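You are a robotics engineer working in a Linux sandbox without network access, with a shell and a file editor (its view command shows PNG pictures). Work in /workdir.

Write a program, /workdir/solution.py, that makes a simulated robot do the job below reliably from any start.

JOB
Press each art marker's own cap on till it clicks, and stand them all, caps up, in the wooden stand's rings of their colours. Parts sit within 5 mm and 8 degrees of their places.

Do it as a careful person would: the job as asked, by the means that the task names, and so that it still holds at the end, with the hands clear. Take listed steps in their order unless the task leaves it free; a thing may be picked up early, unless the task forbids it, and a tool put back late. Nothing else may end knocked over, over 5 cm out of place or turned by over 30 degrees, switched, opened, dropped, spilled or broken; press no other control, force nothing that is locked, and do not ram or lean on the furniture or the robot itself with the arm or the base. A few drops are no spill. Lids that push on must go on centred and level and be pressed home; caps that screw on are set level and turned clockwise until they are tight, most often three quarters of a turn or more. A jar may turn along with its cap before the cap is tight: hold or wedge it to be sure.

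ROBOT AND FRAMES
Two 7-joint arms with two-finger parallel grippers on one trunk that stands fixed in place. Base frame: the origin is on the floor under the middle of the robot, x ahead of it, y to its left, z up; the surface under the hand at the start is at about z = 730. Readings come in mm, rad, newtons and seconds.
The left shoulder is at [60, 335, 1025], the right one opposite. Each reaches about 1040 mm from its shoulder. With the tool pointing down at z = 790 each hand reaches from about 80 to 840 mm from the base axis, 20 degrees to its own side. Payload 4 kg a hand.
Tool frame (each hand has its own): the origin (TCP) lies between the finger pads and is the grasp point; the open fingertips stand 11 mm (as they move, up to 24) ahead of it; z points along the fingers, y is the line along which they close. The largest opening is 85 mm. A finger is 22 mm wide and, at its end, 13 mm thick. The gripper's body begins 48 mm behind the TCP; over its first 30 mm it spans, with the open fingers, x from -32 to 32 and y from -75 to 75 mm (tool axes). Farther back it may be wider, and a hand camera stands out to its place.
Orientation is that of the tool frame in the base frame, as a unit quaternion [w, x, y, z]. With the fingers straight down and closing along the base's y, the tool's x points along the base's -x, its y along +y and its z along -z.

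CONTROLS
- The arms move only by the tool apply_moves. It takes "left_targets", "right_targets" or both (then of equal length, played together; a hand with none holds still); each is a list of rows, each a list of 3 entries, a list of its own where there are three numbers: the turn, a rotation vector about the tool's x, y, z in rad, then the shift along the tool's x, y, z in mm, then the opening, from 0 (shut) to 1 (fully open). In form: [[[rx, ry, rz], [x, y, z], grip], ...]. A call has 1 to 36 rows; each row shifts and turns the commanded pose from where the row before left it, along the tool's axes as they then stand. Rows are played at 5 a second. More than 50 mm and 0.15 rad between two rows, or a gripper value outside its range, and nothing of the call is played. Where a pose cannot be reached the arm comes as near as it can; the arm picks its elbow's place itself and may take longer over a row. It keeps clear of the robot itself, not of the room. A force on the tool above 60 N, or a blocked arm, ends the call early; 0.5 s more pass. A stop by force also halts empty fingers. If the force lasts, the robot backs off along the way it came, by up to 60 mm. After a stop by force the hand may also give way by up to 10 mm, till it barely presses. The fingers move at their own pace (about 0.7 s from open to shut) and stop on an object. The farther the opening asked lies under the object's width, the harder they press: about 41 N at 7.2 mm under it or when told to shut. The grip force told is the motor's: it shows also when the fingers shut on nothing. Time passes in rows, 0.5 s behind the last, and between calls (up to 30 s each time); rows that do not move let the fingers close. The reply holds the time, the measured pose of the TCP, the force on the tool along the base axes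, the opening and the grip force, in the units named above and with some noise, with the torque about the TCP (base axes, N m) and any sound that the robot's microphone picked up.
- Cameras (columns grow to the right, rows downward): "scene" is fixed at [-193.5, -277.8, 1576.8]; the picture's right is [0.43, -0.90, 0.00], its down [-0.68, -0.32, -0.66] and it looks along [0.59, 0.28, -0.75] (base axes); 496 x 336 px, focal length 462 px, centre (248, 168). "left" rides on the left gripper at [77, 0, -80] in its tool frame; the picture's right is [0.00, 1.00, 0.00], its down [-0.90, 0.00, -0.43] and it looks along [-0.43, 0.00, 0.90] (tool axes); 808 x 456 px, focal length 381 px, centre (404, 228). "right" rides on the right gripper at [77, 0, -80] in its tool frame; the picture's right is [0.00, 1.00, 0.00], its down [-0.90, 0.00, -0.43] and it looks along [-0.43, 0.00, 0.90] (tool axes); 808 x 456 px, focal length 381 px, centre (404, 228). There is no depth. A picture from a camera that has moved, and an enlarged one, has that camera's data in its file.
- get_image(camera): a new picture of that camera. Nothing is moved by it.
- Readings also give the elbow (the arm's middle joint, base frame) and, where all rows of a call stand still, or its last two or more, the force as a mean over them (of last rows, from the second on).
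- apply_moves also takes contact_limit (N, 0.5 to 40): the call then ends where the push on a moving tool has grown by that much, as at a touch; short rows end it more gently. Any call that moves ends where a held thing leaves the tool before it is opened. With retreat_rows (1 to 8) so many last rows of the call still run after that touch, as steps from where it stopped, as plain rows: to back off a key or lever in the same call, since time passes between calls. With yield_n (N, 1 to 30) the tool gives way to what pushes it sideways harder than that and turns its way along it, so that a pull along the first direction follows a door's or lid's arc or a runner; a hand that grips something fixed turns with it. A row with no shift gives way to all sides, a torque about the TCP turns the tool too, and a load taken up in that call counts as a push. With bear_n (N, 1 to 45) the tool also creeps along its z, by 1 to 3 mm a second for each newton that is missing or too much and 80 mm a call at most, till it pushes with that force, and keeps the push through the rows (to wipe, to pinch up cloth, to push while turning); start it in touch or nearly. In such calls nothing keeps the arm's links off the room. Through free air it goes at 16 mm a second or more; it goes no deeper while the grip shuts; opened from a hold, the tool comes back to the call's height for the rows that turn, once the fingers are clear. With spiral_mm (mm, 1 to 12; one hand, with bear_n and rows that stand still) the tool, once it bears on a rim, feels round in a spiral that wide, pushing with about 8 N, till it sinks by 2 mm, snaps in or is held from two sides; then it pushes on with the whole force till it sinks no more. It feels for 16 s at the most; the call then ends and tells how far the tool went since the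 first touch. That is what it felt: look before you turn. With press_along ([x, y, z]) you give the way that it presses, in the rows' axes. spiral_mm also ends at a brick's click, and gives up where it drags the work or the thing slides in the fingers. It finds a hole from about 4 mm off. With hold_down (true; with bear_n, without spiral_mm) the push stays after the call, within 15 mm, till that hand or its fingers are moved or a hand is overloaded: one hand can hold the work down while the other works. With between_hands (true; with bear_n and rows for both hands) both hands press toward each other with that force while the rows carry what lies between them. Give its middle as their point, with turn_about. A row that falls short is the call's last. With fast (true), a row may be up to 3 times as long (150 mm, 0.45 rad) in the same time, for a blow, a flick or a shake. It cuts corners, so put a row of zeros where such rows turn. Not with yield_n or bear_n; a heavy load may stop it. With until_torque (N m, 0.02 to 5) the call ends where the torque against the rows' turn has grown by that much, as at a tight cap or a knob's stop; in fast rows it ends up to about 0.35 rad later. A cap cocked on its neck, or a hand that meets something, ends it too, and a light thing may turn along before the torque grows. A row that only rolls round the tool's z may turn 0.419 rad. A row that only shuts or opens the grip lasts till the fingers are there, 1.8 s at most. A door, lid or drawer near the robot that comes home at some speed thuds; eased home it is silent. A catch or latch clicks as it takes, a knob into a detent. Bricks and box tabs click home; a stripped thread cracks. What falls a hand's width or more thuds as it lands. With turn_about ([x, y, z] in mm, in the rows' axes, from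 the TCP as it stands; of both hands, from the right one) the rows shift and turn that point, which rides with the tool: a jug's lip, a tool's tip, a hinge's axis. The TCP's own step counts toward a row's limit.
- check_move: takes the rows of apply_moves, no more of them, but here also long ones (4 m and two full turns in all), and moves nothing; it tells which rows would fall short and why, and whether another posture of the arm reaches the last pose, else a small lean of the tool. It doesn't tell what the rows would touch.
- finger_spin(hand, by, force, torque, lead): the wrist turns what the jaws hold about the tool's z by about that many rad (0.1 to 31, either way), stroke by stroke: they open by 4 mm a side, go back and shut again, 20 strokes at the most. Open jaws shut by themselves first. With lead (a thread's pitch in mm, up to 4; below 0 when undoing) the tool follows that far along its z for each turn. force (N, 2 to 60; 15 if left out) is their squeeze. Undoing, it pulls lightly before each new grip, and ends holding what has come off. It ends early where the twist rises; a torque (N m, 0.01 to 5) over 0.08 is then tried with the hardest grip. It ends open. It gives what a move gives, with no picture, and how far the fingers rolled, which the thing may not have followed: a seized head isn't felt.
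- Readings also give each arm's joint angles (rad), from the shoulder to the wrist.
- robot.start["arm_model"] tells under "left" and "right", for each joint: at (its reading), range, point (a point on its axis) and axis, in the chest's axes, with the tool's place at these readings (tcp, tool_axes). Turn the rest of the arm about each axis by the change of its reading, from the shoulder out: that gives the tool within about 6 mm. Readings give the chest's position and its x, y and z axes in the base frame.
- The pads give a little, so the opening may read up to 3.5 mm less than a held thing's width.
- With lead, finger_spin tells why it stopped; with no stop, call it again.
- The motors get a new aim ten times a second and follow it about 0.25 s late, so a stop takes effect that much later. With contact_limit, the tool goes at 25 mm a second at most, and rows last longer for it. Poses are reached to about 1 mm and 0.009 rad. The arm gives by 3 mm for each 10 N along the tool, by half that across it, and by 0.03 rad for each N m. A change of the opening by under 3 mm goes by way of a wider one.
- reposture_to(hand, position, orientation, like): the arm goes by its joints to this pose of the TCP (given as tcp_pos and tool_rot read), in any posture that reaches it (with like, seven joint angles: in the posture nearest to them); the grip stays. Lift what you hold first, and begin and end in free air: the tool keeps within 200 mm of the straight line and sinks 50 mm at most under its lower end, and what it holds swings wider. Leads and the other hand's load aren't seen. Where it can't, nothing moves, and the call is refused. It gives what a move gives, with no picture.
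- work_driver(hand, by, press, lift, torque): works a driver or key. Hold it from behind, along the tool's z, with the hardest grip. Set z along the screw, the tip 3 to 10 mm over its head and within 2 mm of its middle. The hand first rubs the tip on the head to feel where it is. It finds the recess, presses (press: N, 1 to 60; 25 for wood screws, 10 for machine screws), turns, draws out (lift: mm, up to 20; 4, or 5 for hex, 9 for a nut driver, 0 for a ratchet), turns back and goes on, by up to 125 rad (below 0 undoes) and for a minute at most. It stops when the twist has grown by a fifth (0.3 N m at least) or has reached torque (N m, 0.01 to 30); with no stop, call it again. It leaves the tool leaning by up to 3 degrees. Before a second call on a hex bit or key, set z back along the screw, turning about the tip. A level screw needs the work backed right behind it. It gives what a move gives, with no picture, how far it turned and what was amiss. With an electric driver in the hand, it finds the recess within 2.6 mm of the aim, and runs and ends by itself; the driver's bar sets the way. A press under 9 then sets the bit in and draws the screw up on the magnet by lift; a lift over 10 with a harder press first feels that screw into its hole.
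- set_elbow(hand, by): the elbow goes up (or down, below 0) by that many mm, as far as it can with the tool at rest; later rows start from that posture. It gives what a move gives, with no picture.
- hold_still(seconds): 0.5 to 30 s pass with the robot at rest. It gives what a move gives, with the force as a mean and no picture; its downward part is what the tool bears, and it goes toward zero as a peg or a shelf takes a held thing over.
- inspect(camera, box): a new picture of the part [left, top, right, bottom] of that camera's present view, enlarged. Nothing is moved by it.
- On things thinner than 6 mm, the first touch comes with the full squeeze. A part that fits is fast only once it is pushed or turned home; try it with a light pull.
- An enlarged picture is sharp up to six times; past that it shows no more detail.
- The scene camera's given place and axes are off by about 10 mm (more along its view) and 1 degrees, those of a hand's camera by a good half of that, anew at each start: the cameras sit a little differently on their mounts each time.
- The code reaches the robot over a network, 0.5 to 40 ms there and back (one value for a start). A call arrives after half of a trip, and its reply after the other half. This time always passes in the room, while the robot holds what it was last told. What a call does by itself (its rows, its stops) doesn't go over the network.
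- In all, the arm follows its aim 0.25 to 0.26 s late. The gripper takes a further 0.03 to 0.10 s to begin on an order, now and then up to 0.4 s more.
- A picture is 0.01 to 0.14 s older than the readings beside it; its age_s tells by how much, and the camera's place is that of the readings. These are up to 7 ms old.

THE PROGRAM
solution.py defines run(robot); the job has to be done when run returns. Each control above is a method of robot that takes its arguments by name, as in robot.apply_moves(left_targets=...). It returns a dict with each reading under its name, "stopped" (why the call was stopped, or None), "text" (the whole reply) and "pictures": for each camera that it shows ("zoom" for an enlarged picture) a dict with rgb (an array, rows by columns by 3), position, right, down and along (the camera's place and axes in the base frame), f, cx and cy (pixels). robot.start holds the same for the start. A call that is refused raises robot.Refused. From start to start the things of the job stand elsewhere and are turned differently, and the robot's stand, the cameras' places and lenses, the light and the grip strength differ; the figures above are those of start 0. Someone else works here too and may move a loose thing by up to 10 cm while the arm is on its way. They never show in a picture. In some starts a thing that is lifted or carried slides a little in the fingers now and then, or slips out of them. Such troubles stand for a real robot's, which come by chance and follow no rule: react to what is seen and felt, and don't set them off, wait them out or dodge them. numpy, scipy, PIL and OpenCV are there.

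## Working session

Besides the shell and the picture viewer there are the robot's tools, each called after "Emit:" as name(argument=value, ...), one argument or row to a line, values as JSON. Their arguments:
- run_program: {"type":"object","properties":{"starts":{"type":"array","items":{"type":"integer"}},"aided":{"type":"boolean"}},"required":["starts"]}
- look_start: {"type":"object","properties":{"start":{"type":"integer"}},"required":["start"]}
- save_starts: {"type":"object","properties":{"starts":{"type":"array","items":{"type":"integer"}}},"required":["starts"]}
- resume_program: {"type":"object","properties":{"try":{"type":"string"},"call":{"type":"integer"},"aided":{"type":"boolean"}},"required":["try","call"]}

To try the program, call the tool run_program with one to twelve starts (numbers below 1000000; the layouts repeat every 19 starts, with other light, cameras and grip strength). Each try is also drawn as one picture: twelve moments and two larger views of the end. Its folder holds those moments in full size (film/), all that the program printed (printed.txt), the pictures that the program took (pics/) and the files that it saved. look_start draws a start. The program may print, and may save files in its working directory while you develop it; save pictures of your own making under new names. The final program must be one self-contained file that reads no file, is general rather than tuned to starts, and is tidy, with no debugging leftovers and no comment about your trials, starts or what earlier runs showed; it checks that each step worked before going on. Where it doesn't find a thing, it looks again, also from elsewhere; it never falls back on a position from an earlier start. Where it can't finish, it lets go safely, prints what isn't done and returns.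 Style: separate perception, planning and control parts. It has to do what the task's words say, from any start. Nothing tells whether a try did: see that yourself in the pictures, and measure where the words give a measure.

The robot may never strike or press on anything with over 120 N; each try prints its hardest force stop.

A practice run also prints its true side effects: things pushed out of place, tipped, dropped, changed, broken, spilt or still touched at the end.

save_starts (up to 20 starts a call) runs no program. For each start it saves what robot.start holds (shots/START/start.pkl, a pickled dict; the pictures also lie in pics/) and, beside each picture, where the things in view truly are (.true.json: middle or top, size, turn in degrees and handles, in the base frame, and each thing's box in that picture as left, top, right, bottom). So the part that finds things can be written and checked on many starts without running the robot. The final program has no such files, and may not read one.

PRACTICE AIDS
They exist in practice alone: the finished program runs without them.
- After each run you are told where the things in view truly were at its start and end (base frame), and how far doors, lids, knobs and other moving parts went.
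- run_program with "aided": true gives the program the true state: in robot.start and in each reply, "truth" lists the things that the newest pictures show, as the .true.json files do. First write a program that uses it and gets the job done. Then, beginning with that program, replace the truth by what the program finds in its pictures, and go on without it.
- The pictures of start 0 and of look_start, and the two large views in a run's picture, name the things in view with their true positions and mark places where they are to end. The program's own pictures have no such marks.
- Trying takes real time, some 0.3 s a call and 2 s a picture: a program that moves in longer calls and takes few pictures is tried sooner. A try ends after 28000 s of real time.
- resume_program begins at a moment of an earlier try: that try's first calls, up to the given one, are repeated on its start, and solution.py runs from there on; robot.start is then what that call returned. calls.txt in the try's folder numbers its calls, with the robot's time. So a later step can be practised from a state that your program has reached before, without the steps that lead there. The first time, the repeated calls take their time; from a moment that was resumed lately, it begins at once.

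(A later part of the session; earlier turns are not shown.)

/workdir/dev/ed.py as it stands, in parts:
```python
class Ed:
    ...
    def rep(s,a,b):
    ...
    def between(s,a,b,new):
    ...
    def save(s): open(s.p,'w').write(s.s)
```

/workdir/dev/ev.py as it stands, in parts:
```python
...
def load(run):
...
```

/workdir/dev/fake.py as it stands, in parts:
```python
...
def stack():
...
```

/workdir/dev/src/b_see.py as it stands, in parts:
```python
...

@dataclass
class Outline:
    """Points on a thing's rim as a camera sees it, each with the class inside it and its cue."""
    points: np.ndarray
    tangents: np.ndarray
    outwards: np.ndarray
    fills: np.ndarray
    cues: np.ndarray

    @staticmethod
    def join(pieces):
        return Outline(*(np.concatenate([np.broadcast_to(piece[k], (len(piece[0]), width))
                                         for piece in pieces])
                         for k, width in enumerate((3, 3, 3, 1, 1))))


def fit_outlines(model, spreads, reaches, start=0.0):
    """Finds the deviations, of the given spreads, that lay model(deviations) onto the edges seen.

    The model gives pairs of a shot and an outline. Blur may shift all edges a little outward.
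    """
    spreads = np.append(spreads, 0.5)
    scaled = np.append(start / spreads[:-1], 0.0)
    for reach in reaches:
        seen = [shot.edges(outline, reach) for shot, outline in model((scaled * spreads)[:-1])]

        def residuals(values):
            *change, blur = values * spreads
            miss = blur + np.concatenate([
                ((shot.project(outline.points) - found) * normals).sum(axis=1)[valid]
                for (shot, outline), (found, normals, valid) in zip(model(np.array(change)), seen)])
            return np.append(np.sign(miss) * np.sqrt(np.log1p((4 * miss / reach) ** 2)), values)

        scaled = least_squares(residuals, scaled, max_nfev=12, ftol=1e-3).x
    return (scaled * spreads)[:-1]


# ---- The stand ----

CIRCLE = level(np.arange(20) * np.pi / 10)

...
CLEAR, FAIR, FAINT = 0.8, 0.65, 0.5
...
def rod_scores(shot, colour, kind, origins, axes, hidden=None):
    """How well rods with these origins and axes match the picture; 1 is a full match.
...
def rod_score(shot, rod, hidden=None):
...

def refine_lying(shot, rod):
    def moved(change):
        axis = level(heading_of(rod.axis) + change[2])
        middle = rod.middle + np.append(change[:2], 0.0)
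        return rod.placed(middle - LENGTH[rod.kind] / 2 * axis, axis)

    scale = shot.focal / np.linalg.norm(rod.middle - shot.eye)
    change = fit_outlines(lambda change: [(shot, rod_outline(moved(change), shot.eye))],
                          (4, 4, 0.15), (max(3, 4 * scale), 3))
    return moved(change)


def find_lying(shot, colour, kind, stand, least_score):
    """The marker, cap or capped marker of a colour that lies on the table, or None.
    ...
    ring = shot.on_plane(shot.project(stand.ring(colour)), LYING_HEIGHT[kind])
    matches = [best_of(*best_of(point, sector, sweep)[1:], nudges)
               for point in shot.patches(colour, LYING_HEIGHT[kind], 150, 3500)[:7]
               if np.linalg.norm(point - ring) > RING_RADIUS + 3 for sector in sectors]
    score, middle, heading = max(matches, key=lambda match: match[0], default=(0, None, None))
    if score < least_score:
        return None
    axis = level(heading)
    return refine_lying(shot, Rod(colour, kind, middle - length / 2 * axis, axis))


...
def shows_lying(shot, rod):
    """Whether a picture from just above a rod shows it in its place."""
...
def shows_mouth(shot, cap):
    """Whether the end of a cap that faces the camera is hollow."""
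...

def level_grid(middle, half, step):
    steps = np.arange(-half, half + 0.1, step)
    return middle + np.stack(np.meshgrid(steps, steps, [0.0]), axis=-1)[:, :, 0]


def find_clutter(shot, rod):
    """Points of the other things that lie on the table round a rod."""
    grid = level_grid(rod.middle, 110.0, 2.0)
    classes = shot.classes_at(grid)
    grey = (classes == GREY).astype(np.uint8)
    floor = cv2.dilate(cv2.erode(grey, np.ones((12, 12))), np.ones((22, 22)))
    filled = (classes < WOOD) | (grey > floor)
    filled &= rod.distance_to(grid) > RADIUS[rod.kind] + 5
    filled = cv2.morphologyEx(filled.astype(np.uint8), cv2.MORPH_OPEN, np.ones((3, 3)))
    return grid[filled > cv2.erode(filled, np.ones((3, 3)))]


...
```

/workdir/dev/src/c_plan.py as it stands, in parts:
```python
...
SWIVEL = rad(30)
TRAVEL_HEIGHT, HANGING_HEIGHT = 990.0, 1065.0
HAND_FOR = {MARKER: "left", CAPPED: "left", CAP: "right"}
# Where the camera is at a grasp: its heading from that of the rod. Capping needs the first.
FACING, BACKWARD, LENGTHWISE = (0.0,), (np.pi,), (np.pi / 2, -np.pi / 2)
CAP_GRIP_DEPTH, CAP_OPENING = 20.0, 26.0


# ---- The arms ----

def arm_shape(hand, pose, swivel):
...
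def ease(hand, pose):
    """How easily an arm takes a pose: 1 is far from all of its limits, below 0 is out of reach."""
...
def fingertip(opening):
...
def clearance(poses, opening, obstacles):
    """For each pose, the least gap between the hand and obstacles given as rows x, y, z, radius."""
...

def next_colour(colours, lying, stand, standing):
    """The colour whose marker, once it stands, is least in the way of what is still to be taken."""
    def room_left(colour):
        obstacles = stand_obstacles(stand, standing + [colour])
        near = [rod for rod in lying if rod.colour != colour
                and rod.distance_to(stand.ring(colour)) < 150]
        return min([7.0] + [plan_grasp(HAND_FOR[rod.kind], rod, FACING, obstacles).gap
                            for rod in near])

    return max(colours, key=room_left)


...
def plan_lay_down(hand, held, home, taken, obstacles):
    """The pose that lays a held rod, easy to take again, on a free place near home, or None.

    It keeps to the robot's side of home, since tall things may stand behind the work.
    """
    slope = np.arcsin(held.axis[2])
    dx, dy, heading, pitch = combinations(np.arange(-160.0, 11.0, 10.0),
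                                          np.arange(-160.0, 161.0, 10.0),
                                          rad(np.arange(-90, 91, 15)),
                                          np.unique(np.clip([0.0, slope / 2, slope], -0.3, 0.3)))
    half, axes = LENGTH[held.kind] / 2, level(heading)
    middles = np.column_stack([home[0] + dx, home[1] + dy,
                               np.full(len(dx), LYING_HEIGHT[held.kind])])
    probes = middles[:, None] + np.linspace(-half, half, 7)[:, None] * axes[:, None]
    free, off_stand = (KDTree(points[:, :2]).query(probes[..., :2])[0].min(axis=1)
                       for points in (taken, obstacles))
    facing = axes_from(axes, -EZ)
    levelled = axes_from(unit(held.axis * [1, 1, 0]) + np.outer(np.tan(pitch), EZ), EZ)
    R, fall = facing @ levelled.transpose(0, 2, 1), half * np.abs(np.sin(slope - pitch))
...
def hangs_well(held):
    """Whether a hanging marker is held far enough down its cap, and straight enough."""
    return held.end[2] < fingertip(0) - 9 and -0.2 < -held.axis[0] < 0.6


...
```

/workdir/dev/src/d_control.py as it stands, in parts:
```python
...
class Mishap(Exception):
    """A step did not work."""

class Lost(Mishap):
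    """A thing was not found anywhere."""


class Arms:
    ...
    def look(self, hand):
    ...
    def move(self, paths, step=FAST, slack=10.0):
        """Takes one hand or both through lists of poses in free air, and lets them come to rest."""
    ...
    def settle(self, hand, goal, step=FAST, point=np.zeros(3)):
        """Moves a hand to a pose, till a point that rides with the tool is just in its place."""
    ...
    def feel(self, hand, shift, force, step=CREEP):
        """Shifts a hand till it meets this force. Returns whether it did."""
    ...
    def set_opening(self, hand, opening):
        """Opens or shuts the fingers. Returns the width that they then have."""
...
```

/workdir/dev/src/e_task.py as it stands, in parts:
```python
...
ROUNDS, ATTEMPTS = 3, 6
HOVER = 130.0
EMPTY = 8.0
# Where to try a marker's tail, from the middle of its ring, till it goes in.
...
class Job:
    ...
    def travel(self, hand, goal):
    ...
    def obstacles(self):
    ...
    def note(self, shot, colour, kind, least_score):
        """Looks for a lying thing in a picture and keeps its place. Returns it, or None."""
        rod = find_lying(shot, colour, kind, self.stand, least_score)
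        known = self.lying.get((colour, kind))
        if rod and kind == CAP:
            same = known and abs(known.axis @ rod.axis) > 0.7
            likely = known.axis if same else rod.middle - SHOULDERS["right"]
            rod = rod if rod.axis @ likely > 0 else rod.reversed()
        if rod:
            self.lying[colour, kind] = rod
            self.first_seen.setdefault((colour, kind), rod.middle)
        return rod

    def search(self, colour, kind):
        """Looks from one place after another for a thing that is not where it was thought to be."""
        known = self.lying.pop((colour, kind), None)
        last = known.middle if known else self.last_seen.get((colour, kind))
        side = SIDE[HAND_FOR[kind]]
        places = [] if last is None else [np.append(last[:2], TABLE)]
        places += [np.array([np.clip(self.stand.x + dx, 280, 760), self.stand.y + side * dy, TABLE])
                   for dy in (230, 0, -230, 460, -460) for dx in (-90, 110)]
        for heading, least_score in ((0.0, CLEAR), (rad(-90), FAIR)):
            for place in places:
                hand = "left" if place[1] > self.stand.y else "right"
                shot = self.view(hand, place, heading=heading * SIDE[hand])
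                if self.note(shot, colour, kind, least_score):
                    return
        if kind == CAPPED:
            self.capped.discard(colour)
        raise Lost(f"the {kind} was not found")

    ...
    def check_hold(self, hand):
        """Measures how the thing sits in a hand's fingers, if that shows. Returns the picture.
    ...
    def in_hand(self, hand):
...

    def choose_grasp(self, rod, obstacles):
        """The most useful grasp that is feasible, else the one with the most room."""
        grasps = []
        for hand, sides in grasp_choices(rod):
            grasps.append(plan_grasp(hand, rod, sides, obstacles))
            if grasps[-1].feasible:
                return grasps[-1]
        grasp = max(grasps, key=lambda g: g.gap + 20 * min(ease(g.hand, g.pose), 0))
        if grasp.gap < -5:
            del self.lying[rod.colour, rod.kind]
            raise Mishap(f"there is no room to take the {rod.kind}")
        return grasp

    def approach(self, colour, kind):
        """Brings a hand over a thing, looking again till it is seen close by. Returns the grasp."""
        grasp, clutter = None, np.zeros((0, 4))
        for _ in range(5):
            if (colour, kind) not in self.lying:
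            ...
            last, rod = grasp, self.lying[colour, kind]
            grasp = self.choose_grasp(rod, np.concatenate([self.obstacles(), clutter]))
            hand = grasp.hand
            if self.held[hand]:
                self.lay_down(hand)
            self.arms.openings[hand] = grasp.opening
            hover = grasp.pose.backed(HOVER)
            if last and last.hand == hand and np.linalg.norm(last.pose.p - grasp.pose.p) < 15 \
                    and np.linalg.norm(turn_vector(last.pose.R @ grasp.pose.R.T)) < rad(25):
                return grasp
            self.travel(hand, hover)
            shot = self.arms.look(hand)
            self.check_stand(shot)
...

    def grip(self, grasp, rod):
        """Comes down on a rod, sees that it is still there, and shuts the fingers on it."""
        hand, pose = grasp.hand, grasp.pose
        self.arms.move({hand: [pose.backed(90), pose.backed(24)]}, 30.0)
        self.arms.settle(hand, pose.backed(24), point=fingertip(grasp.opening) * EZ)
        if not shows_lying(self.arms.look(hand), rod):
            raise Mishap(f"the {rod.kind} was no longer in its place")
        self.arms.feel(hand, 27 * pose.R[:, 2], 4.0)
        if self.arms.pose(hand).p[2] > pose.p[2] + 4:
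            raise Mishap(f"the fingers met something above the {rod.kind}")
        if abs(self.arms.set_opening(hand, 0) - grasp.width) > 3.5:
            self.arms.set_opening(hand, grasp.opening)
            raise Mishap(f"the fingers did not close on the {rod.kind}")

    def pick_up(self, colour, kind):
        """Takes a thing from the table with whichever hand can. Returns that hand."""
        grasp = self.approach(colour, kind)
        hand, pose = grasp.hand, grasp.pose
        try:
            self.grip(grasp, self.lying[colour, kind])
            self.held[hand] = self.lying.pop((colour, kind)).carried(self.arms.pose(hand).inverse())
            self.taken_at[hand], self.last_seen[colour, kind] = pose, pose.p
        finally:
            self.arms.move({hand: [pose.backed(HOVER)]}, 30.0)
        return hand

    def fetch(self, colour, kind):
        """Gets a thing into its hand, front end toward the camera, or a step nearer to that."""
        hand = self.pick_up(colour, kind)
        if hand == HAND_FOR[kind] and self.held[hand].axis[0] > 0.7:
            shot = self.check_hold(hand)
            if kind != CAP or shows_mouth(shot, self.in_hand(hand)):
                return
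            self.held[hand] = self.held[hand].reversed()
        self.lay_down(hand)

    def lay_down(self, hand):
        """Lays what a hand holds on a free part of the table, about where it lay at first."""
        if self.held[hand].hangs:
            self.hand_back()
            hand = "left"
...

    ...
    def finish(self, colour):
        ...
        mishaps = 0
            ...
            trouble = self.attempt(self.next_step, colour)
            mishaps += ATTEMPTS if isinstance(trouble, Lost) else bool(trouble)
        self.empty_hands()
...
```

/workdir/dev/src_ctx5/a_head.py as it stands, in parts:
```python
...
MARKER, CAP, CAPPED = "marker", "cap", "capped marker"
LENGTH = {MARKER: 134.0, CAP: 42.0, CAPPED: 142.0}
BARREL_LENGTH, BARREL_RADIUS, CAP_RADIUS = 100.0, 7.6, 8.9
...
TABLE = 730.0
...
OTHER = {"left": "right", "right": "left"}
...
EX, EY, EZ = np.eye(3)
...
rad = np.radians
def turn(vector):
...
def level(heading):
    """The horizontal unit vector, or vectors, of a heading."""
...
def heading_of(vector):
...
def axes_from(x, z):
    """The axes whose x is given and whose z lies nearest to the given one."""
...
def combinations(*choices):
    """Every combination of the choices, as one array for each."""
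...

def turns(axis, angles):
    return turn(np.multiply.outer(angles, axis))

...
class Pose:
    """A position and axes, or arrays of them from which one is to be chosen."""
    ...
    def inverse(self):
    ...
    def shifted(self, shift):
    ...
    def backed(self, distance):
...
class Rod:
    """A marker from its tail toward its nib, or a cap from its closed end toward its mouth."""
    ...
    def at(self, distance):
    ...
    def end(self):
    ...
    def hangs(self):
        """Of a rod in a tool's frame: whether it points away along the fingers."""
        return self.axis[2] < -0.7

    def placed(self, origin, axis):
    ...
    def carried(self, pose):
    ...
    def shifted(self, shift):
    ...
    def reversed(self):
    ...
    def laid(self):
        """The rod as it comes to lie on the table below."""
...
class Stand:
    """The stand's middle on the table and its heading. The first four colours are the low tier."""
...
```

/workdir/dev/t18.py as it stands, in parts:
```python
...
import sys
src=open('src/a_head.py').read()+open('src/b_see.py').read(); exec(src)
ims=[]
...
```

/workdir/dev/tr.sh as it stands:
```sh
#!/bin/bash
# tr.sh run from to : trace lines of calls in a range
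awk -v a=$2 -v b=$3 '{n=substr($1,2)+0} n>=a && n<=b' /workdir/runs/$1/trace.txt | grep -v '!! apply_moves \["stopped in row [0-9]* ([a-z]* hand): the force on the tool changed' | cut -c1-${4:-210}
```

```bash
cd /workdir/dev; cp -r src src_ctx6; timeout 550 python t33.py 014_start42 2>&1 | tail -50
```

```text
014_start42 825 view purple UP lying 0.34 upright 0.72 angle 17 [ 429.7 -172.3]
014_start42 828 view purple UP lying 0.31 upright 0.79 angle 7 [ 432.7 -170.4]
014_start42 831 view purple UP lying 0.81 upright 0.82 angle 30 [ 430.  -172.5]
014_start42 834 view purple UP lying 0.62 upright 0.91 angle 29 [ 433.3 -174. ]
014_start42 837 view purple UP lying 1.00 upright 0.91 angle 39 [ 429.7 -174.5]
014_start42 840 approach purple UP lying 0.51 upright 0.81 angle 19 [ 431.  -174.2]
014_start42 861 approach purple UP lying 0.41 upright 0.81 angle 18 [ 395.  -167.6]
014_start42 864 view purple UP lying 0.50 upright 0.73 angle 21 [ 394.7 -167.1]
014_start42 868 view purple UP lying 0.26 upright 0.72 angle 10 [ 395.3 -165.5]
014_start42 871 view purple UP lying 0.15 upright 0.38 angle 33 [ 403.2 -169.1]
014_start42 874 view purple UP lying 0.39 upright 0.81 angle 29 [ 397.4 -169.8]
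014_start42 877 view purple UP lying 1.00 upright 0.91 angle 41 [ 394.6 -169. ]
014_start42 880 approach purple UP lying 0.51 upright 0.79 angle 21 [ 396.2 -172.8]
014_start42 884 approach purple UP lying 0.55 upright 0.79 angle 26 [ 397.1 -173.6]
014_start42 906 approach purple UP lying 0.41 upright 0.81 angle 17 [ 432.9 -168.9]
014_start42 909 view purple UP lying 0.38 upright 0.81 angle 17 [ 432.4 -169.1]
014_start42 913 view purple UP lying 0.31 upright 0.79 angle 8 [ 435.9 -167.2]
014_start42 916 view purple UP lying 0.81 upright 0.91 angle 30 [ 431.6 -168.8]
014_start42 919 approach purple UP lying 0.43 upright 0.81 angle 19 [ 432.8 -169.6]
014_start42 929 approach purple UP lying 0.58 upright 0.79 angle 22 [ 430.9 -170. ]
014_start42 951 approach purple UP lying 0.58 upright 0.81 angle 19 [ 395.5 -169. ]
014_start42 954 approach purple UP lying 0.49 upright 0.81 angle 20 [ 394.8 -170.4]
014_start42 961 approach purple UP lying 0.49 upright 0.72 angle 22 [ 392.3 -171.3]
014_start42 964 approach purple UP lying 0.55 upright 0.75 angle 25 [ 393.6 -172.1]
014_start42 988 view purple UP lying 0.39 upright 0.63 angle 9 [395.7 208.9]
014_start42 991 view purple UP lying 0.37 upright 0.64 angle 8 [397.1 367.9]
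014_start42 1024 approach purple UP lying 0.15 upright 0.23 angle 24 [324.2 261.7]
014_start42 1034 approach purple UP lying 0.49 upright 0.77 angle 19 [ 426.3 -162.7]
014_start42 1056 approach purple UP lying 0.36 upright 0.73 angle 18 [ 395.9 -168. ]
014_start42 1059 view purple UP lying 0.50 upright 0.73 angle 21 [ 394.3 -167.6]
014_start42 1063 view purple UP lying 0.14 upright 0.73 angle 9 [ 396.  -166.2]
014_start42 1066 view purple UP lying 0.18 upright 0.33 angle 34 [ 399.4 -168.9]
014_start42 1071 view purple UP lying 0.62 upright 0.73 angle 29 [ 396.5 -170.2]
014_start42 1074 view purple UP lying 1.00 upright 1.00 angle 41 [ 394.5 -170.1]
014_start42 1077 approach purple UP lying 0.51 upright 0.79 angle 22 [ 396.1 -173.2]
014_start42 1081 approach purple UP lying 0.46 upright 0.79 angle 26 [ 396.8 -174.5]
014_start42 1102 approach purple UP lying 0.43 upright 0.79 angle 15 [ 424.  -176.7]
014_start42 1105 view purple UP lying 0.51 upright 0.73 angle 17 [ 423.6 -174.2]
014_start42 1109 view purple UP lying 0.31 upright 0.79 angle 7 [ 426.3 -172.3]
014_start42 1112 view purple UP lying 0.72 upright 0.91 angle 31 [ 424.6 -174.4]
014_start42 1115 view purple UP lying 0.39 upright 0.81 angle 30 [ 427.3 -176.5]
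014_start42 1118 view purple UP lying 0.81 upright 0.91 angle 39 [ 424.5 -176.8]
014_start42 1121 approach purple UP lying 0.49 upright 0.79 angle 19 [ 424.9 -179. ]
014_start42 1142 approach purple UP lying 0.30 upright 0.81 angle 14 [ 428.8 -166.9]
014_start42 1151 approach purple UP lying 0.49 upright 0.77 angle 20 [ 428.4 -168.4]
014_start42 1172 approach purple UP lying 0.51 upright 0.81 angle 20 [ 393.6 -168.5]
014_start42 1175 approach purple UP lying 0.39 upright 0.81 angle 21 [ 393.6 -169.2]
014_start42 1183 approach purple UP lying 1.00 upright 0.27 angle 17 [ 401.5 -153.5]
014_start42 1187 approach purple UP lying 1.00 upright 0.40 angle 29 [ 393.1 -143.6]
014_start42 157
```

```bash
cd /workdir/dev; cat > e40.py <<'EOF'
from ed import Ed
e=Ed('src/a_head.py')
e.rep('''        """Of a rod in a tool's frame: whether it points away along the fingers."""
        return self.axis[2] < -0.7
''','''        """Of a rod in a tool's frame: whether it is a capped marker held from its cap's end."""
        return self.kind == CAPPED and self.axis[2] < -0.7

    @property
    def upright(self):
        return abs(self.axis[2]) > 0.7
''')
e.save()

e=Ed('src/b_see.py')
e.rep('''def refine_lying(shot, rod):
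    def moved(change):
        axis = level(heading_of(rod.axis) + change[2])
''','''def refine_on_table(shot, rod):
    def moved(change):
        axis = turn(change[2] * EZ) @ rod.axis
''')
e.rep('''    return refine_lying(shot, Rod(colour, kind, middle - length / 2 * axis, axis))
''','''    return refine_on_table(shot, Rod(colour, kind, middle - length / 2 * axis, axis))


def find_upright(shot, known, lying):
    """A cap that stands on end about its known place, if that beats seeing it lie, or None."""
    origins = level_grid(np.append(known.middle[:2], TABLE), 24.0, 1.5).reshape(-1, 3)
    scores = rod_scores(shot, known.colour, CAP, origins, np.tile(EZ, (len(origins), 1)))
    rival = rod_score(shot, lying) if lying else 0.0
    if scores.max() < max(FAIR, rival + (-0.15 if known.upright else 0.15)):
        return None
    origin = origins[scores > scores.max() - 0.02].mean(axis=0)
    return refine_on_table(shot, known.placed(origin, EZ))
''')
e.rep('''def level_grid(middle, half, step):
    steps = np.arange(-half, half + 0.1, step)
    return middle + np.stack(np.meshgrid(steps, steps, [0.0]), axis=-1)[:, :, 0]


''','')
e.rep('''    """Points of the other things that lie on the table round a rod."""
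    grid = level_grid(rod.middle, 110.0, 2.0)
''','''    """Points on the upper rims of the other things that lie on the table round a rod."""
    grid = level_grid(rod.laid().middle, 110.0, 2.0)
''')
e.rep('''    return grid[filled > cv2.erode(filled, np.ones((3, 3)))]
''','''    return grid[filled > cv2.erode(filled, np.ones((3, 3)))] + 6 * EZ
''')
e.save()

e=Ed('src/a_head.py')
e.rep('''def turns(axis, angles):
''','''def level_grid(middle, half, step):
    steps = np.arange(-half, half + 0.1, step)
    return middle + np.stack(np.meshgrid(steps, steps, [0.0]), axis=-1)[:, :, 0]


def turns(axis, angles):
''')
e.save()

e=Ed('src/c_plan.py')
e.rep('''FACING, BACKWARD, LENGTHWISE = (0.0,), (np.pi,), (np.pi / 2, -np.pi / 2)
''','''FACING, BACKWARD, LENGTHWISE = (0.0,), (np.pi,), (np.pi / 2, -np.pi / 2)
ANY_SIDE = tuple(rad(np.arange(0, 360, 30)))
# How far along a rod the fingers take it. Capping needs the middle.
MIDDLE = {MARKER: (66.0, 56.0, 76.0), CAPPED: (66.0, 56.0, 76.0), CAP: (21.0,)}
ENDS = (36.0, 90.0, 22.0, 102.0, 8.0, -2.0)
''')
e.between('@dataclass\nclass Grasp','def next_colour','''@dataclass
class Grasp:
    """A way to take a rod. If it is not the one that the work needs, the rod is laid down anew."""
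    hand: str
    pose: Pose
    opening: float
    width: float
    gap: float
    feasible: bool
    needed: bool


def plan_grasp(rod, obstacles, hand, sides, stations):
    """The best grasp from above of a rod on the table, with the fingertips down on the table.

    An upright cap is taken aslant, so that it falls over when it is set down.
    """
    girth = 2 * (CAP_RADIUS if rod.kind == CAP else BARREL_RADIUS)
    width = LENGTH[CAP] if sides == LENGTHWISE else girth
    opening = width + 8.0
    pitches = (-25, 25) if rod.upright else np.arange(-25, 26, 5)
    side, station, pitch, roll = combinations(sides, stations, rad(pitches),
                                              rad(np.arange(-15, 16, 5)))
    R = (axes_from(level(heading_of(rod.axis) + side), -EZ) @ turns(EX, roll) @ turns(EY, pitch))
    lowest_corner = 11 * np.abs(R[:, 2, 0]) + (opening / 2 + 8) * np.abs(R[:, 2, 1])
    bite = (rod.middle[2] - TABLE - lowest_corner) / -R[:, 2, 2]
    poses = Pose(rod.at(station) + (bite - fingertip(opening))[:, None] * R[:, :, 2], R)
    gaps, eases = clearance(poses, opening, obstacles), ease(hand, poses)
    feasible = (gaps > 1.0) & (eases > 0) & (bite > 2.5)
    # Leaning the hand back toward the robot keeps it off whatever stands behind the work.
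    lean = 0.08 if rod.kind == CAP else 0.25
    scores = (100 * feasible + 2 * np.minimum(gaps, 8) + 6 * eases + 2 * np.minimum(bite, 4.5)
              + 8 * np.minimum(R[:, 0, 2], lean) - 6 * np.abs(roll) - 2 * np.abs(pitch)
              - 0.1 * np.abs(station - MIDDLE[rod.kind][0]))
    k = scores.argmax()
    return Grasp(hand, poses[k], opening, width, gaps[k], bool(feasible[k]),
                 (hand, sides, stations) == needed_grasp(rod))


def needed_grasp(rod):
    return HAND_FOR[rod.kind], FACING, MIDDLE[rod.kind]


def choose_grasp(rod, obstacles):
    """The most useful grasp that is feasible, else the one with the most room."""
    own, _, middle = needed_grasp(rod)
    ways = [(ANY_SIDE, middle)] if rod.upright else [
        (FACING, middle), (BACKWARD, middle),
        (LENGTHWISE, middle) if rod.kind == CAP else (FACING + BACKWARD, ENDS)]
    grasps = []
    for hand in (own, OTHER[own]):
        for sides, stations in ways:
            grasps.append(plan_grasp(rod, obstacles, hand, sides, stations))
            if grasps[-1].feasible:
                return grasps[-1]
    return max(grasps, key=lambda grasp: grasp.gap + 20 * min(ease(grasp.hand, grasp.pose), 0))


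def plan_hover(rod, grasp):
    """The pose from which a rod is looked at before a grasp: above it, at the rod's middle."""
    return grasp.pose.shifted((rod.middle - grasp.pose.p) @ rod.axis * rod.axis).backed(HOVER)


''')
e.rep('''        return min([7.0] + [plan_grasp(HAND_FOR[rod.kind], rod, FACING, obstacles).gap
                            for rod in near])
''','''        return min([7.0] + [plan_grasp(rod, obstacles, *needed_grasp(rod)).gap for rod in near])
''')
e.rep('''TRAVEL_HEIGHT, HANGING_HEIGHT = 990.0, 1065.0
''','''TRAVEL_HEIGHT, HANGING_HEIGHT, HOVER = 990.0, 1065.0, 130.0
''')
e.rep('''    dx, dy, heading, pitch = combinations(np.arange(-160.0, 11.0, 10.0),
                                          np.arange(-160.0, 161.0, 10.0),
                                          rad(np.arange(-90, 91, 15)),
                                          np.unique(np.clip([0.0, slope / 2, slope], -0.3, 0.3)))
''','''    pitches = np.clip([slope] if held.upright else [0.0, slope / 2, slope], -0.3, 0.3)
    dx, dy, heading, pitch = combinations(np.arange(-160.0, 11.0, 10.0),
                                          np.arange(-160.0, 161.0, 10.0),
                                          rad(np.arange(-90, 91, 15)), np.unique(pitches))
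''')
e.rep('''    return held.end[2] < fingertip(0) - 9 and -0.2 < -held.axis[0] < 0.6
''','''    return (held.end[2] < fingertip(0) - 9 and -0.2 < -held.axis[0] < 0.6
            and abs(held.axis[1]) < 0.06)
''')
e.save()

e=Ed('src/d_control.py')
e.rep('''class Lost(Mishap):
    """A thing was not found anywhere."""
''','''class DeadEnd(Mishap):
    """A step did not work, and trying it again at once will not help."""
''')
e.save()

e=Ed('src/e_task.py')
e.rep('HOVER = 130.0\n','')
e.rep('raise Lost(','raise DeadEnd(')
e.rep('isinstance(trouble, Lost)','isinstance(trouble, DeadEnd)')
e.rep('''        known = self.lying.get((colour, kind))
        if rod and kind == CAP:
''','''        known = self.lying.get((colour, kind))
        if known and kind == CAP:
            rod = find_upright(shot, known, rod) or rod
        if rod and kind == CAP:
''')
e.between('    def choose_grasp','    def approach','')
e.rep('''            grasp = self.choose_grasp(rod, np.concatenate([self.obstacles(), clutter]))
            hand = grasp.hand
''','''            grasp = choose_grasp(rod, np.concatenate([self.obstacles(), clutter]))
            if grasp.gap < -5:
                self.last_seen[colour, kind] = self.lying.pop((colour, kind)).middle
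                raise DeadEnd(f"there is no room to take the {kind}")
            hand = grasp.hand
''')
e.rep('''            hover = grasp.pose.backed(HOVER)
''','')
e.rep('''            self.travel(hand, hover)
''','''            self.travel(hand, plan_hover(rod, grasp))
''')
e.between('    def grip(self','    def lay_down','''    def grip(self, grasp, rod):
        """Comes down on a rod, sees that it is still there, and shuts the fingers on it."""
        hand, pose = grasp.hand, grasp.pose
        self.arms.move({hand: [pose.backed(90), pose.backed(50)]}, 30.0)
        if self.arms.feel(hand, pose.backed(24).p - self.arms.pose(hand).p, 4.0, 5.0):
            raise Mishap(f"the fingers met something above the {rod.kind}")
        self.arms.settle(hand, pose.backed(24), point=fingertip(grasp.opening) * EZ)
        if grasp.needed and not shows_lying(self.arms.look(hand), rod):
            raise Mishap(f"the {rod.kind} was no longer in its place")
        self.arms.feel(hand, 27 * pose.R[:, 2], 4.0)
        if self.arms.pose(hand).p[2] > pose.p[2] + 4:
            raise Mishap(f"the fingers met something beside the {rod.kind}")
        if abs(self.arms.set_opening(hand, 0) - grasp.width) > 3.5:
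            self.arms.set_opening(hand, grasp.opening)
            raise Mishap(f"the fingers did not close on the {rod.kind}")

    def pick_up(self, colour, kind):
        """Takes a thing from the table in whichever way it can be taken. Returns the grasp."""
        grasp = self.approach(colour, kind)
        hand, pose = grasp.hand, grasp.pose
        try:
            self.grip(grasp, self.lying[colour, kind])
            self.held[hand] = self.lying.pop((colour, kind)).carried(self.arms.pose(hand).inverse())
            self.taken_at[hand], self.last_seen[colour, kind] = pose, pose.p
        finally:
            self.arms.move({hand: [pose.backed(HOVER)]}, 30.0)
        return grasp

    def fetch(self, colour, kind):
        """Gets a thing into its hand, front end toward the camera, or a step nearer to that."""
        grasp = self.pick_up(colour, kind)
        hand = grasp.hand
        if grasp.needed:
            shot = self.check_hold(hand)
            if kind != CAP or shows_mouth(shot, self.in_hand(hand)):
                return
            self.held[hand] = self.held[hand].reversed()
        self.lay_down(hand)

''')
e.save()
EOF
python e40.py && python build.py final && python lint.py; cat lib.py; grep -n "refine_lying\|plan_grasp\|choose_grasp" *.py | grep -v "^e[0-9]" | head; cat fake.py | head -60
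```

```text
once: ['__getitem__']
1762 lines
import glob as _g
exec('\n'.join(open(f).read() for f in sorted(_g.glob('/workdir/dev/src/*.py'))))
np.set_printoptions(precision=1,suppress=True,linewidth=220)
t2.py:22:            g=plan_grasp(HAND_FOR[r.kind],r,FACING,obs)
t2.py:25:                if r.kind==CAP: o+=' L%.0f'%plan_grasp('right',r,LENGTHWISE,obs).gap
"""Kinematics-only stand-in for the robot, to check paths, reach and clearances."""
import os,sys,pickle,traceback,types
import lib
from lib import *
from kin import Arm
from iksim import step
from t2 import rods
def stack():
    f=sys._getframe(); o=[]
    while f:
        if hasattr(Job,f.f_code.co_name): o.append(f.f_code.co_name)
        f=f.f_back
    return o[::-1]
class Fake:
    class Refused(Exception): pass
    def __init__(s,n):
        s.start=pickle.load(open(f'/workdir/shots/{n}/start.pkl','rb')); s.arm={h:Arm(s.start,h) for h in HANDS}
        s.q={h:np.array(s.start[h+'_joint angles']) for h in HANDS}; s.w={h:85. for h in HANDS}; s.t=0; s.worst={}; s.job=None; s.sw=[]; s.rep=0; s.feeling=False
    def pose(s,h): return Pose(*s.arm[h].fk(s.q[h])[:2])
    def swivel(s,h):
        p,R,P,A=s.arm[h].fk(s.q[h]); u=unit(p-309.5*R[:,2]-SHOULDERS[h]); e=P[3]-SHOULDERS[h]
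        return np.degrees(np.arctan2(e@unit(np.cross(EZ,u))*SIDE[h],e@unit(EZ-u*u[2])))
    def reply(s):
        r=dict(stopped=None,text='',t=s.t)
        for h in HANDS:
            p=s.pose(h); q=Rotation.from_matrix(p.R).as_quat()
            r.update({h+'_tcp_pos':p.p,h+'_tool_rot':list(q[[3,0,1,2]]),h+'_joint angles':s.q[h],h+'_width':s.w[h],h+'_elbow':s.arm[h].fk(s.q[h])[2][3]})
        return r
    def note(s,k,v):
        if v<s.worst.get(k,(1e9,))[0]: s.worst[k]=(v,[f for f in stack() if f not in('run','finish','next_step','note','attempt','empty_hands')][:5]+[s.pose(h).p.round() for h in HANDS if k[0] in (h[0],'s','-')]+[s.pose(h).R[:,2].round(1) for h in HANDS if k[0]==h[0]])
    def check(s):
        j=s.job; B={}
        for h in HANDS:
            a=s.arm[h]; q=s.q[h]; m=np.minimum(q-a.rng[:,0],a.rng[:,1]-q)
            for k in (0,2,3,4,5,6): s.note(f'{h[0]}q{k+1}',m[k])
            s.note(h[0]+'bend',abs(q[5])); s.note(h[0]+'far',735-np.linalg.norm(s.pose(h).backed(309.5).p-SHOULDERS[h]))
            p=s.pose(h); P=a.fk(q)[2]
            B[h]=np.concatenate([spheres(np.linspace(a_,b_,8),48.) for a_,b_ in ((P[1],P[3]),(P[3],P[5]),(P[5],p.backed(130).p))]+[spheres(p.apply(np.array([[0,0,-85.]])),42),spheres(p.apply(np.array([[0,50,-72.],[0,-50,-72]])),20),spheres(p.apply(np.array([[82,0,-92.]])),30),spheres(p.apply(np.array([[55,0,-170.]])),40)])
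            if j.stand:
                obs=stand_obstacles(j.stand,j.standing); fr=stack()
                if not(h=='right' and ('stand_up' in fr or j.standing and j.stand.seat(j.standing[-1]).distance_to(p.p)<40)) and 'pick_up' not in fr[-3:]: s.note(h[0]+'hand',clearance(Pose(p.p[None],p.R[None]),max(s.w[h],20),obs)[0])
                if j.held[h] and not s.feeling: s.note(h[0]+'rod',(j.held[h].carried(p).distance_to(obs[:,:3])-obs[:,3]-9).min())
                s.note(h[0]+'arm',(np.linalg.norm(B[h][:,None,:3]-obs[:,:3],axis=2)-B[h][:,3:]-obs[:,3]).min())
        s.note('self',(np.linalg.norm(B['left'][:,None,:3]-B['right'][:,:3],axis=2)-B['left'][:,3:]-B['right'][:,3]).min())
    def apply_moves(s,left_targets=None,right_targets=None,**kw):
        T={h:t for h,t in zip(HANDS,(left_targets,right_targets)) if t}; C={h:s.pose(h) for h in T}
        for i in range(len(next(iter(T.values())))):
            for h,t in T.items():
                rv,sh,g=t[i]; assert np.linalg.norm(sh)<=50 and np.linalg.norm(rv)<=0.15
                C[h]=Pose(C[h].p+C[h].R@sh,C[h].R@turn(rv)); s.q[h]=step(s.arm[h],s.q[h],C[h].p,C[h].R,np.ones(7))
                if g>0: s.w[h]=g*85
            s.t+=0.2; s.check()
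        s.t+=0.5
        return s.reply()
    def reposture_to(s,hand,position,orientation,like):
        R=Rotation.from_quat(list(orientation[1:])+[orientation[0]]).as_matrix()
        q=step(s.arm[hand],np.array(like),np.array(position),R,np.ones(7)); q0=s.q[hand]; s.rep+=1
        s.note('-repq',-np.abs(q-q0).max()); s.note('-like',-np.abs(q-like).max())
        for k in np.linspace(0,1,8): s.q[hand]=q0+k*(q-q0); s.check(); s.note('-repdev',-np.linalg.norm(s.pose(hand).p-position))
        s.t+=2
```

```bash
cd /workdir/dev; cat > t34.py <<'EOF'
from ev import *
import sys,os
n=0
for run in sys.argv[1:]:
    E,log=load(run)
    for i,e in enumerate(E):
        if e.where[-1]!='approach' or e.hand!='right': continue
        # the target: nearest known cap to the tool's axis
        caps=[Rod(c,k,*v) for (c,k),v in e.lying.items() if k==CAP]
        if not caps: continue
        tip=e.pose('right').backed(-147).p
        known=min(caps,key=lambda r:np.linalg.norm(r.middle-tip))
        if np.linalg.norm(known.middle-tip)>25: continue
        s=e.shot; r=find_lying(s,known.colour,CAP,Stand(*e.stand),FAINT); u=find_upright(s,known,r); n+=1
        up=run.endswith('42') and known.colour=='purple' and 457<e.call<1180
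        if up!=(u is not None) or (u and e.call<960): print(run,e.call,known.colour,'true' if up else 'false',u and u.origin,r and rod_score(s,r))
print(n)
EOF
(timeout 570 python t34.py 014_start42 014_start33 014_start34 014_start35 014_start36 014_start37 014_start38 014_start39 014_start40 014_start41 014_start43 014_start44 > a.txt 2>&1 &) ; timeout 560 python t34.py 013_start2{1,2,3,4,5,6,7,8,9} 013_start3{0,1,2}; sleep 10; cat a.txt; ./tr.sh 014_start42 440 475; sed -n 440,470p ../runs/014_start42/calls.txt | cut -c1-150
```

```text
96
[445]    feel right True went 24.0 of 27.0 z 756.2 F [ 0.  -0.5  1.2] tip None
[448]    held cap mid [-0.9  0.1 17.8] d [ 0.2 -0.2  0.5] daxis [ 0.   1.4 -0.4] score 1.00
[448] > press_cap t=732 sw 30 23
[454]    held marker mid [ 2.3 -0.1 17.3] d [ 0.3 -0.1 -0.3] daxis [0.1 0.3 0.3] score 0.59
[455]    held cap mid [-0.8 -0.1 17.6] d [ 0.1 -0.2 -0.2] daxis [-0.   0.2  0.3] score 0.96
[455]    offered dnib [-2.  -0.4 -0.4] score 0.47
[456]    !! apply_moves ['heard: thud']
[457]    !! apply_moves ['stopped in row 2 (right hand): the held thing left the tool; the commanded pose is now the measured one']
[457] MISHAP press_cap a move ended early: stopped in row 2 (right hand): the held thing left the tool; the commanded pose is now the measured one
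[458] > fetch purple cap t=752 sw 33 44
[458] > search purple cap t=752 sw 33 44
[467] > lay_down left t=769 sw 27 43
440 722.7 s get_image
441 724.9 s apply_moves
442 725.8 s apply_moves
443 726.7 s apply_moves
444 726.7 s get_image
445 729.6 s apply_moves
446 730.7 s apply_moves
447 732.4 s apply_moves
448 732.4 s get_image
449 735.9 s apply_moves
450 736.8 s apply_moves
451 742.9 s apply_moves
452 743.9 s apply_moves
453 745.0 s apply_moves
454 745.0 s get_image
455 746.1 s get_image
456 748.7 s apply_moves
457 749.5 s apply_moves
458 752.0 s hold_still
459 757.5 s apply_moves
460 758.4 s apply_moves
461 761.8 s apply_moves
462 764.0 s reposture_to
463 765.0 s apply_moves
464 765.1 s get_image
465 767.5 s apply_moves
466 768.8 s apply_moves
467 768.8 s get_image
468 771.1 s apply_moves
469 772.0 s apply_moves
470 772.0 s get_image
```

```bash
cd /workdir/dev; sleep 20; cat a.txt; ./tr.sh 014_start42 458 520 | head -40; ./tr.sh 014_start36 345 400 | head -40
```

```text
014_start42 467 purple true None 0.9088444444444445
014_start42 508 purple true None 0.9088444444444445
014_start42 528 purple true None 0.9533333333333334
014_start42 536 purple true None 0.8666666666666667
014_start42 543 purple true None 0.8666666666666667
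014_start42 550 purple true None 0.8666666666666667
014_start42 680 purple true [ 422.9 -166.9  730. ] None
014_start42 694 purple true None None
014_start42 709 purple true None None
014_start42 724 purple true [ 422.7 -166.7  730. ] None
014_start42 746 purple true [ 422.2 -166.5  730. ] None
014_start42 764 purple true [ 422.4 -166.3  730. ] None
014_start42 782 purple true [ 422.2 -166.4  730. ] None
014_start42 800 purple true [ 422.3 -166.3  730. ] 0.48964259259259263
014_start42 822 purple true None None
014_start42 840 purple true [ 432.5 -172.1  730. ] 0.5136111111111111
014_start42 861 purple true [ 397.4 -167.3  730. ] None
014_start42 880 purple true [ 397.4 -167.   730. ] 0.5136111111111111
014_start42 884 purple true [ 397.1 -166.6  730. ] 0.5541691358024692
014_start42 906 purple true [ 435.1 -169.5  730. ] None
014_start42 919 purple true [ 435.3 -169.5  730. ] 0.43333333333333335
014_start42 929 purple true None 0.5812962962962963
014_start42 951 purple true [ 396.3 -168.6  730. ] 0.5812962962962963
014_start42 954 purple true [ 396.5 -168.5  730. ] 0.48964259259259263
136
[458] > fetch purple cap t=752 sw 33 44
[458] > search purple cap t=752 sw 33 44
[467] > lay_down left t=769 sw 27 43
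[476]    feel left True went 46.1 of 70.0 z 755.8 F [ 0.4 -0.1  0.8] tip [271.1 270.8 738.4]
[484] > search purple cap t=798 sw 46 29
[512]    lying purple cap NOT SEEN
[513] MISHAP fetch the cap was no longer in its place
[513] > fetch purple marker t=840 sw 26 30
[354]    lying blue marker NOT SEEN
[355] MISHAP fetch the marker was no longer in its place
[355] > fetch blue marker t=602 sw 40 17
[366]    feel left True went 18.5 of 27.0 z 763.6 F [-0.2 -0.3  0.6] tip None
[367] MISHAP fetch the fingers met something above the marker
[367] > fetch blue marker t=617 sw 37 17
[375]    feel left True went 17.8 of 27.0 z 764.1 F [-0.2 -0.9  1.7] tip None
[376] MISHAP fetch the fingers met something above the marker
[376] > fetch blue marker t=628 sw 34 17
[384]    feel left True went 18.8 of 27.0 z 763.6 F [-1.  -0.7  0.2] tip None
[385] MISHAP fetch the fingers met something above the marker
[385] > fetch blue marker t=640 sw 31 17
[393]    feel left True went 18.2 of 27.0 z 763.7 F [0.2 0.3 0.3] tip None
[394] MISHAP fetch the fingers met something above the marker
[394] > fetch blue marker t=652 sw 29 17
```

```bash
cd /workdir/dev; cat t28.py; python t28.py 014_start42 464,467,508,512,528,536,550,694,709 3 0.6; ./tr.sh 014_start42 513 700 | grep -v held | head -60
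```

```text
"""pictures of a run by call numbers: run c1,c2,... [cols scale]"""
from ev import *
import sys
E,log=load(sys.argv[1]); ims=[]
for c in sys.argv[2].split(','):
    e=min(E,key=lambda e:abs(e.call-int(c)))
    rods=[Rod(*e.target)] if hasattr(e,'target') else []
    if e.held[e.hand]: rods.append(e.rod(e.hand).carried(e.shot.tool))
    print(e.call,e.hand,e.where[-3:],np.round(e.tcp),'z',np.round(e.shot.tool.R[:,2],2).tolist(),'x',np.round(e.shot.tool.R[:,0],2).tolist(),[np.round(r.middle) for r in rods])
    ims.append(draw(e.shot,rods,text=str(e.call)))
mont(ims,'m.png',int(sys.argv[3]) if len(sys.argv)>3 else 2,float(sys.argv[4]) if len(sys.argv)>4 else 1)
464 right ['approach', 'search', 'view'] [ 356. -240. 1013.] z [-0.0, 0.01, -1.0] x [1.0, 0.01, -0.0] []
467 right ['fetch', 'pick_up', 'approach'] [ 299. -281.  878.] z [-0.33, -0.1, -0.94] x [0.9, 0.27, -0.34] []
508 right ['fetch', 'pick_up', 'approach'] [ 274. -251.  874.] z [-0.21, -0.37, -0.91] x [0.43, 0.8, -0.42] []
512 right ['fetch', 'pick_up', 'grip'] [ 254. -289.  778.] z [-0.19, -0.38, -0.91] x [0.4, 0.81, -0.43] [array([ 246., -305.,  739.])]
528 right ['fetch', 'pick_up', 'approach'] [ 273. -251.  873.] z [-0.19, -0.37, -0.91] x [0.41, 0.81, -0.42] []
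536 right ['fetch', 'pick_up', 'approach'] [ 274. -248.  877.] z [-0.18, -0.38, -0.91] x [0.39, 0.82, -0.42] []
550 right ['fetch', 'pick_up', 'approach'] [ 274. -251.  873.] z [-0.19, -0.38, -0.91] x [0.41, 0.81, -0.42] []
694 right ['fetch', 'pick_up', 'approach'] [ 367. -154.  878.] z [0.34, -0.08, -0.94] x [0.91, -0.21, 0.35] []
709 right ['fetch', 'pick_up', 'approach'] [ 364. -154.  879.] z [0.34, -0.07, -0.94] x [0.92, -0.19, 0.35] []
[513] MISHAP fetch the cap was no longer in its place
[513] > fetch purple marker t=840 sw 26 30
[522]    feel left True went 23.8 of 27.0 z 757.0 F [ 0.7 -0.4  0.8] tip None
[525] > fetch purple cap t=854 sw 26 30
[532]    lying purple cap NOT SEEN
[533] MISHAP fetch the cap was no longer in its place
[533] > fetch purple cap t=865 sw 26 30
[539]    lying purple cap NOT SEEN
[540] MISHAP fetch the cap was no longer in its place
[540] > fetch purple cap t=872 sw 26 30
[546]    lying purple cap NOT SEEN
[547] MISHAP fetch the cap was no longer in its place
[547] > fetch purple cap t=880 sw 26 30
[555]    feel right True went 24.3 of 27.0 z 756.1 F [-0.4  0.2 -0.4] tip None
[558] > lay_down right t=893 sw 26 30
[567]    feel right True went 44.9 of 70.0 z 755.6 F [-0.4  0.   0.8] tip [ 389.1 -167.   747. ]
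[569] MISHAP fetch the cap had slid in the right hand
[569] > lay_down left t=914 sw 26 21
[578]    feel left True went 46.9 of 70.0 z 757.5 F [-0.1 -0.1  1.6] tip [273.3 269.1 738.3]
[580] > finish pink t=931 sw 23 21
[580] > fetch pink marker t=931 sw 23 21
[590]    feel left True went 23.9 of 27.0 z 754.1 F [1.  0.9 1. ] tip None
[593] > fetch pink cap t=946 sw 33 21
[603]    feel right True went 23.7 of 27.0 z 755.7 F [ 0.1 -0.3  0.1] tip None
[606] > press_cap t=963 sw 34 20
[613]    offered dnib [-1.1  2.2  0.5] score 0.49
[616]    !! apply_moves ['heard: snap', "stopped in row 19 (right hand): the force on the tool changed by as much as was asked; the commanded pose now lies on the row's line, as far along as the tool got"]
[616]    feel right True went 44.9 of 55.0 z 960.1 F [-1.1 -1.6  0.1] tip [ 342.9 -199.8  940.5]
[618] > hand_over t=988 sw 34 24
[627]    feel right False went 33.5 of 32.0 z 1022.6 F [-0.8  0.9  1. ] tip None
[630] > stand_up t=1009 sw 73 53
[640]    feel right True went 49.7 of 62.0 z 899.7 F [-0.4 -1.4  0. ] tip [331.6   4.7 754.5]
[643] > inspect t=1033 sw 39 49
[648]    standing purple NOT SEEN
[654]    standing purple NOT SEEN
[660]    standing purple NOT SEEN
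[665]    standing purple NOT SEEN
[665] > finish purple t=1069 sw 42 19
[665] > fetch purple marker t=1069 sw 42 19
[674]    feel left True went 23.3 of 27.0 z 757.0 F [-0.4 -0.3  0.8] tip None
[677] > fetch purple cap t=1084 sw 24 19
[680] > search purple cap t=1088 sw 24 25
[694] > search purple cap t=1103 sw 24 32
```

View /workdir/dev/m.png

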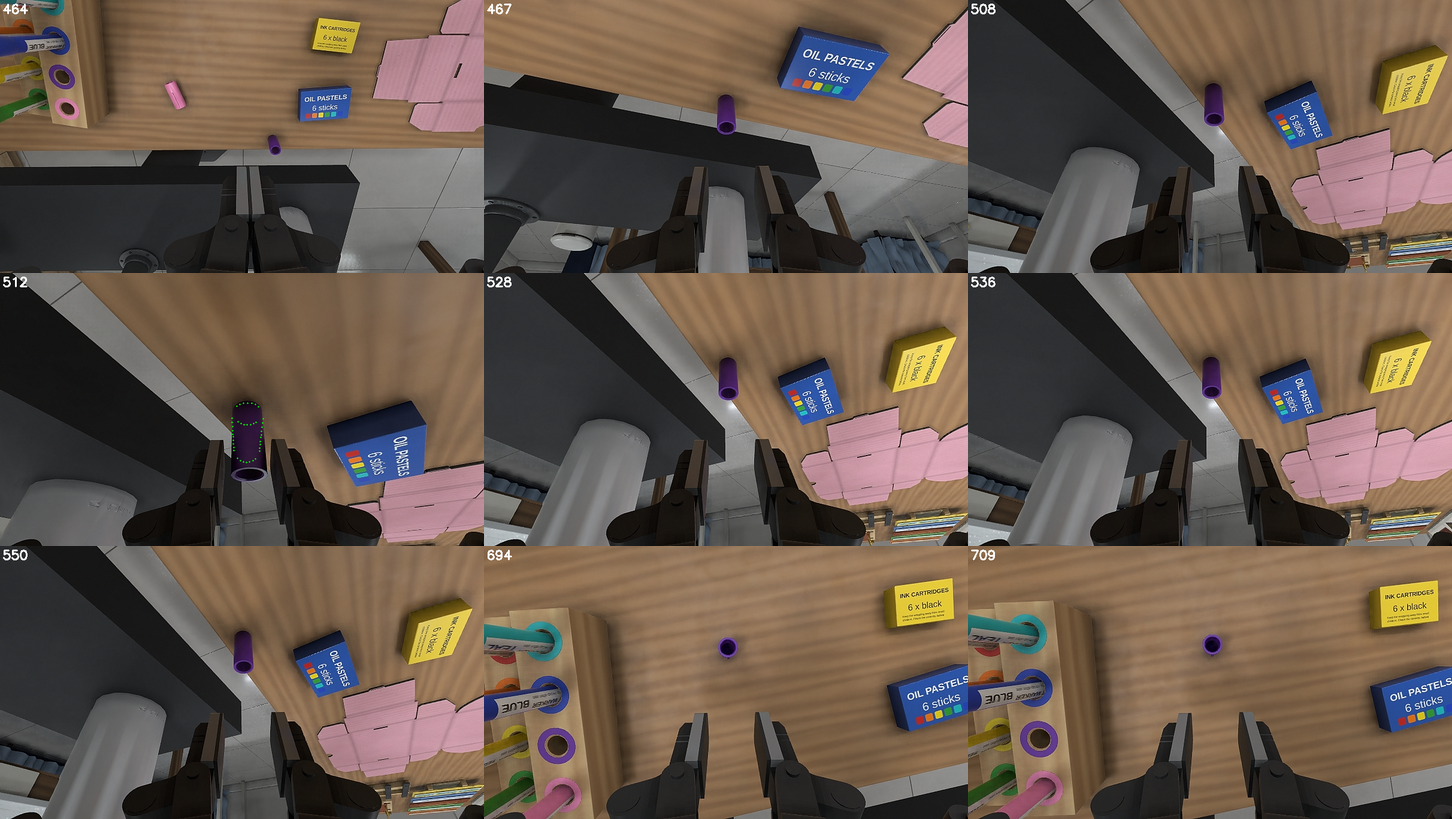

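```bash
cd /workdir/dev; cat > t35.py <<'EOF'
from ev import *
E,log=load('014_start42'); known=None
for e in E:
    if e.call in (512,532,539,546,553) or hasattr(e,'target') and e.target[:2]==('purple',CAP):
        r=Rod(*e.target); u=find_upright(e.shot,r,None); print(e.call,'grip',u and (u.origin,rod_score(e.shot,u))); known=u or known
    if e.call in (528,536,543,550):
        r=find_lying(e.shot,'purple',CAP,Stand(*e.stand),FAINT); u=known and find_upright(e.shot,known,r); print(e.call,'hover',u and (u.origin,rod_score(e.shot,u)),rod_score(e.shot,r))
EOF
python t35.py; python - <<'EOF'
import json,glob
for n in range(19):
    T={}
    for f in glob.glob(f'/workdir/shots/{n}/**/*.true.json',recursive=True):
        d=json.load(open(f)); d=d if isinstance(d,list) else d.get('things',d)
        for t in d: T[t['name']]=t
    if n==0: print([ (k,{a:b for a,b in v.items() if a not in('name','box')}) for k,v in T.items() if 'marker' not in k and 'cap' not in k])
    print(n,[(k[:12],[round(x) for x in (v.get('middle') or v.get('top'))],[round(x) for x in v.get('size',[])]) for k,v in T.items() if any(w in k for w in('card','stand','table','desk'))])
EOF
```

```text
444 grip None
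512 grip (array([ 253.4, -290.5,  730. ]), np.float64(1.0))
528 hover (array([ 252.7, -292.1,  730. ]), np.float64(0.9055555555555556)) 0.9533333333333334
532 grip (array([ 253.5, -290.2,  730. ]), np.float64(1.0))
536 hover (array([ 252.7, -291.9,  730. ]), np.float64(0.8111111111111111)) 0.8666666666666667
539 grip (array([ 253.6, -290. ,  730. ]), np.float64(0.8111111111111111))
543 hover (array([ 252.3, -291.9,  730. ]), np.float64(0.9055555555555556)) 0.8666666666666667
546 grip (array([ 253.4, -290.4,  730. ]), np.float64(1.0))
550 hover (array([ 252.7, -291.9,  730. ]), np.float64(0.9055555555555556)) 0.8666666666666667
554 grip (array([ 253.4, -290. ,  730. ]), np.float64(0.8111111111111111))
804 grip (array([ 422.7, -166.3,  730. ]), np.float64(0.5931851851851853))
843 grip (array([ 432.7, -171.6,  730. ]), np.float64(0.8111111111111111))
888 grip (array([ 397.2, -166.2,  730. ]), np.float64(0.5641481481481482))
925 grip (array([ 435.6, -169.5,  730. ]), np.float64(0.7166666666666667))
933 grip (array([ 435.7, -169.5,  730. ]), np.float64(0.7166666666666667))
970 grip (array([ 393.8, -164.6,  730. ]), np.float64(0.5931851851851853))
1038 grip (array([ 429.4, -161.7,  730. ]), np.float64(0.6513385185185186))
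1084 grip (array([ 397. , -166.9,  730. ]), np.float64(0.5931851851851853))
1124 grip (array([ 427.2, -173.6,  730. ]), np.float64(0.8111111111111111))
1147 grip (array([ 432.2, -166. ,  730. ]), np.float64(0.7166666666666667))
1154 grip (array([ 431.7, -165.9,  730. ]), np.float64(0.702962962962963))
1191 grip (array([ 391.7, -136.6,  730. ]), np.float64(0.5655032098765433))
1214 grip (array([ 433.7, -167.8,  730. ]), np.float64(0.8632962962962963))
[]Traceback (most recent call last):
  File "<stdin>", line 8, in <module>
TypeError: 'NoneType' object is not iterable
```

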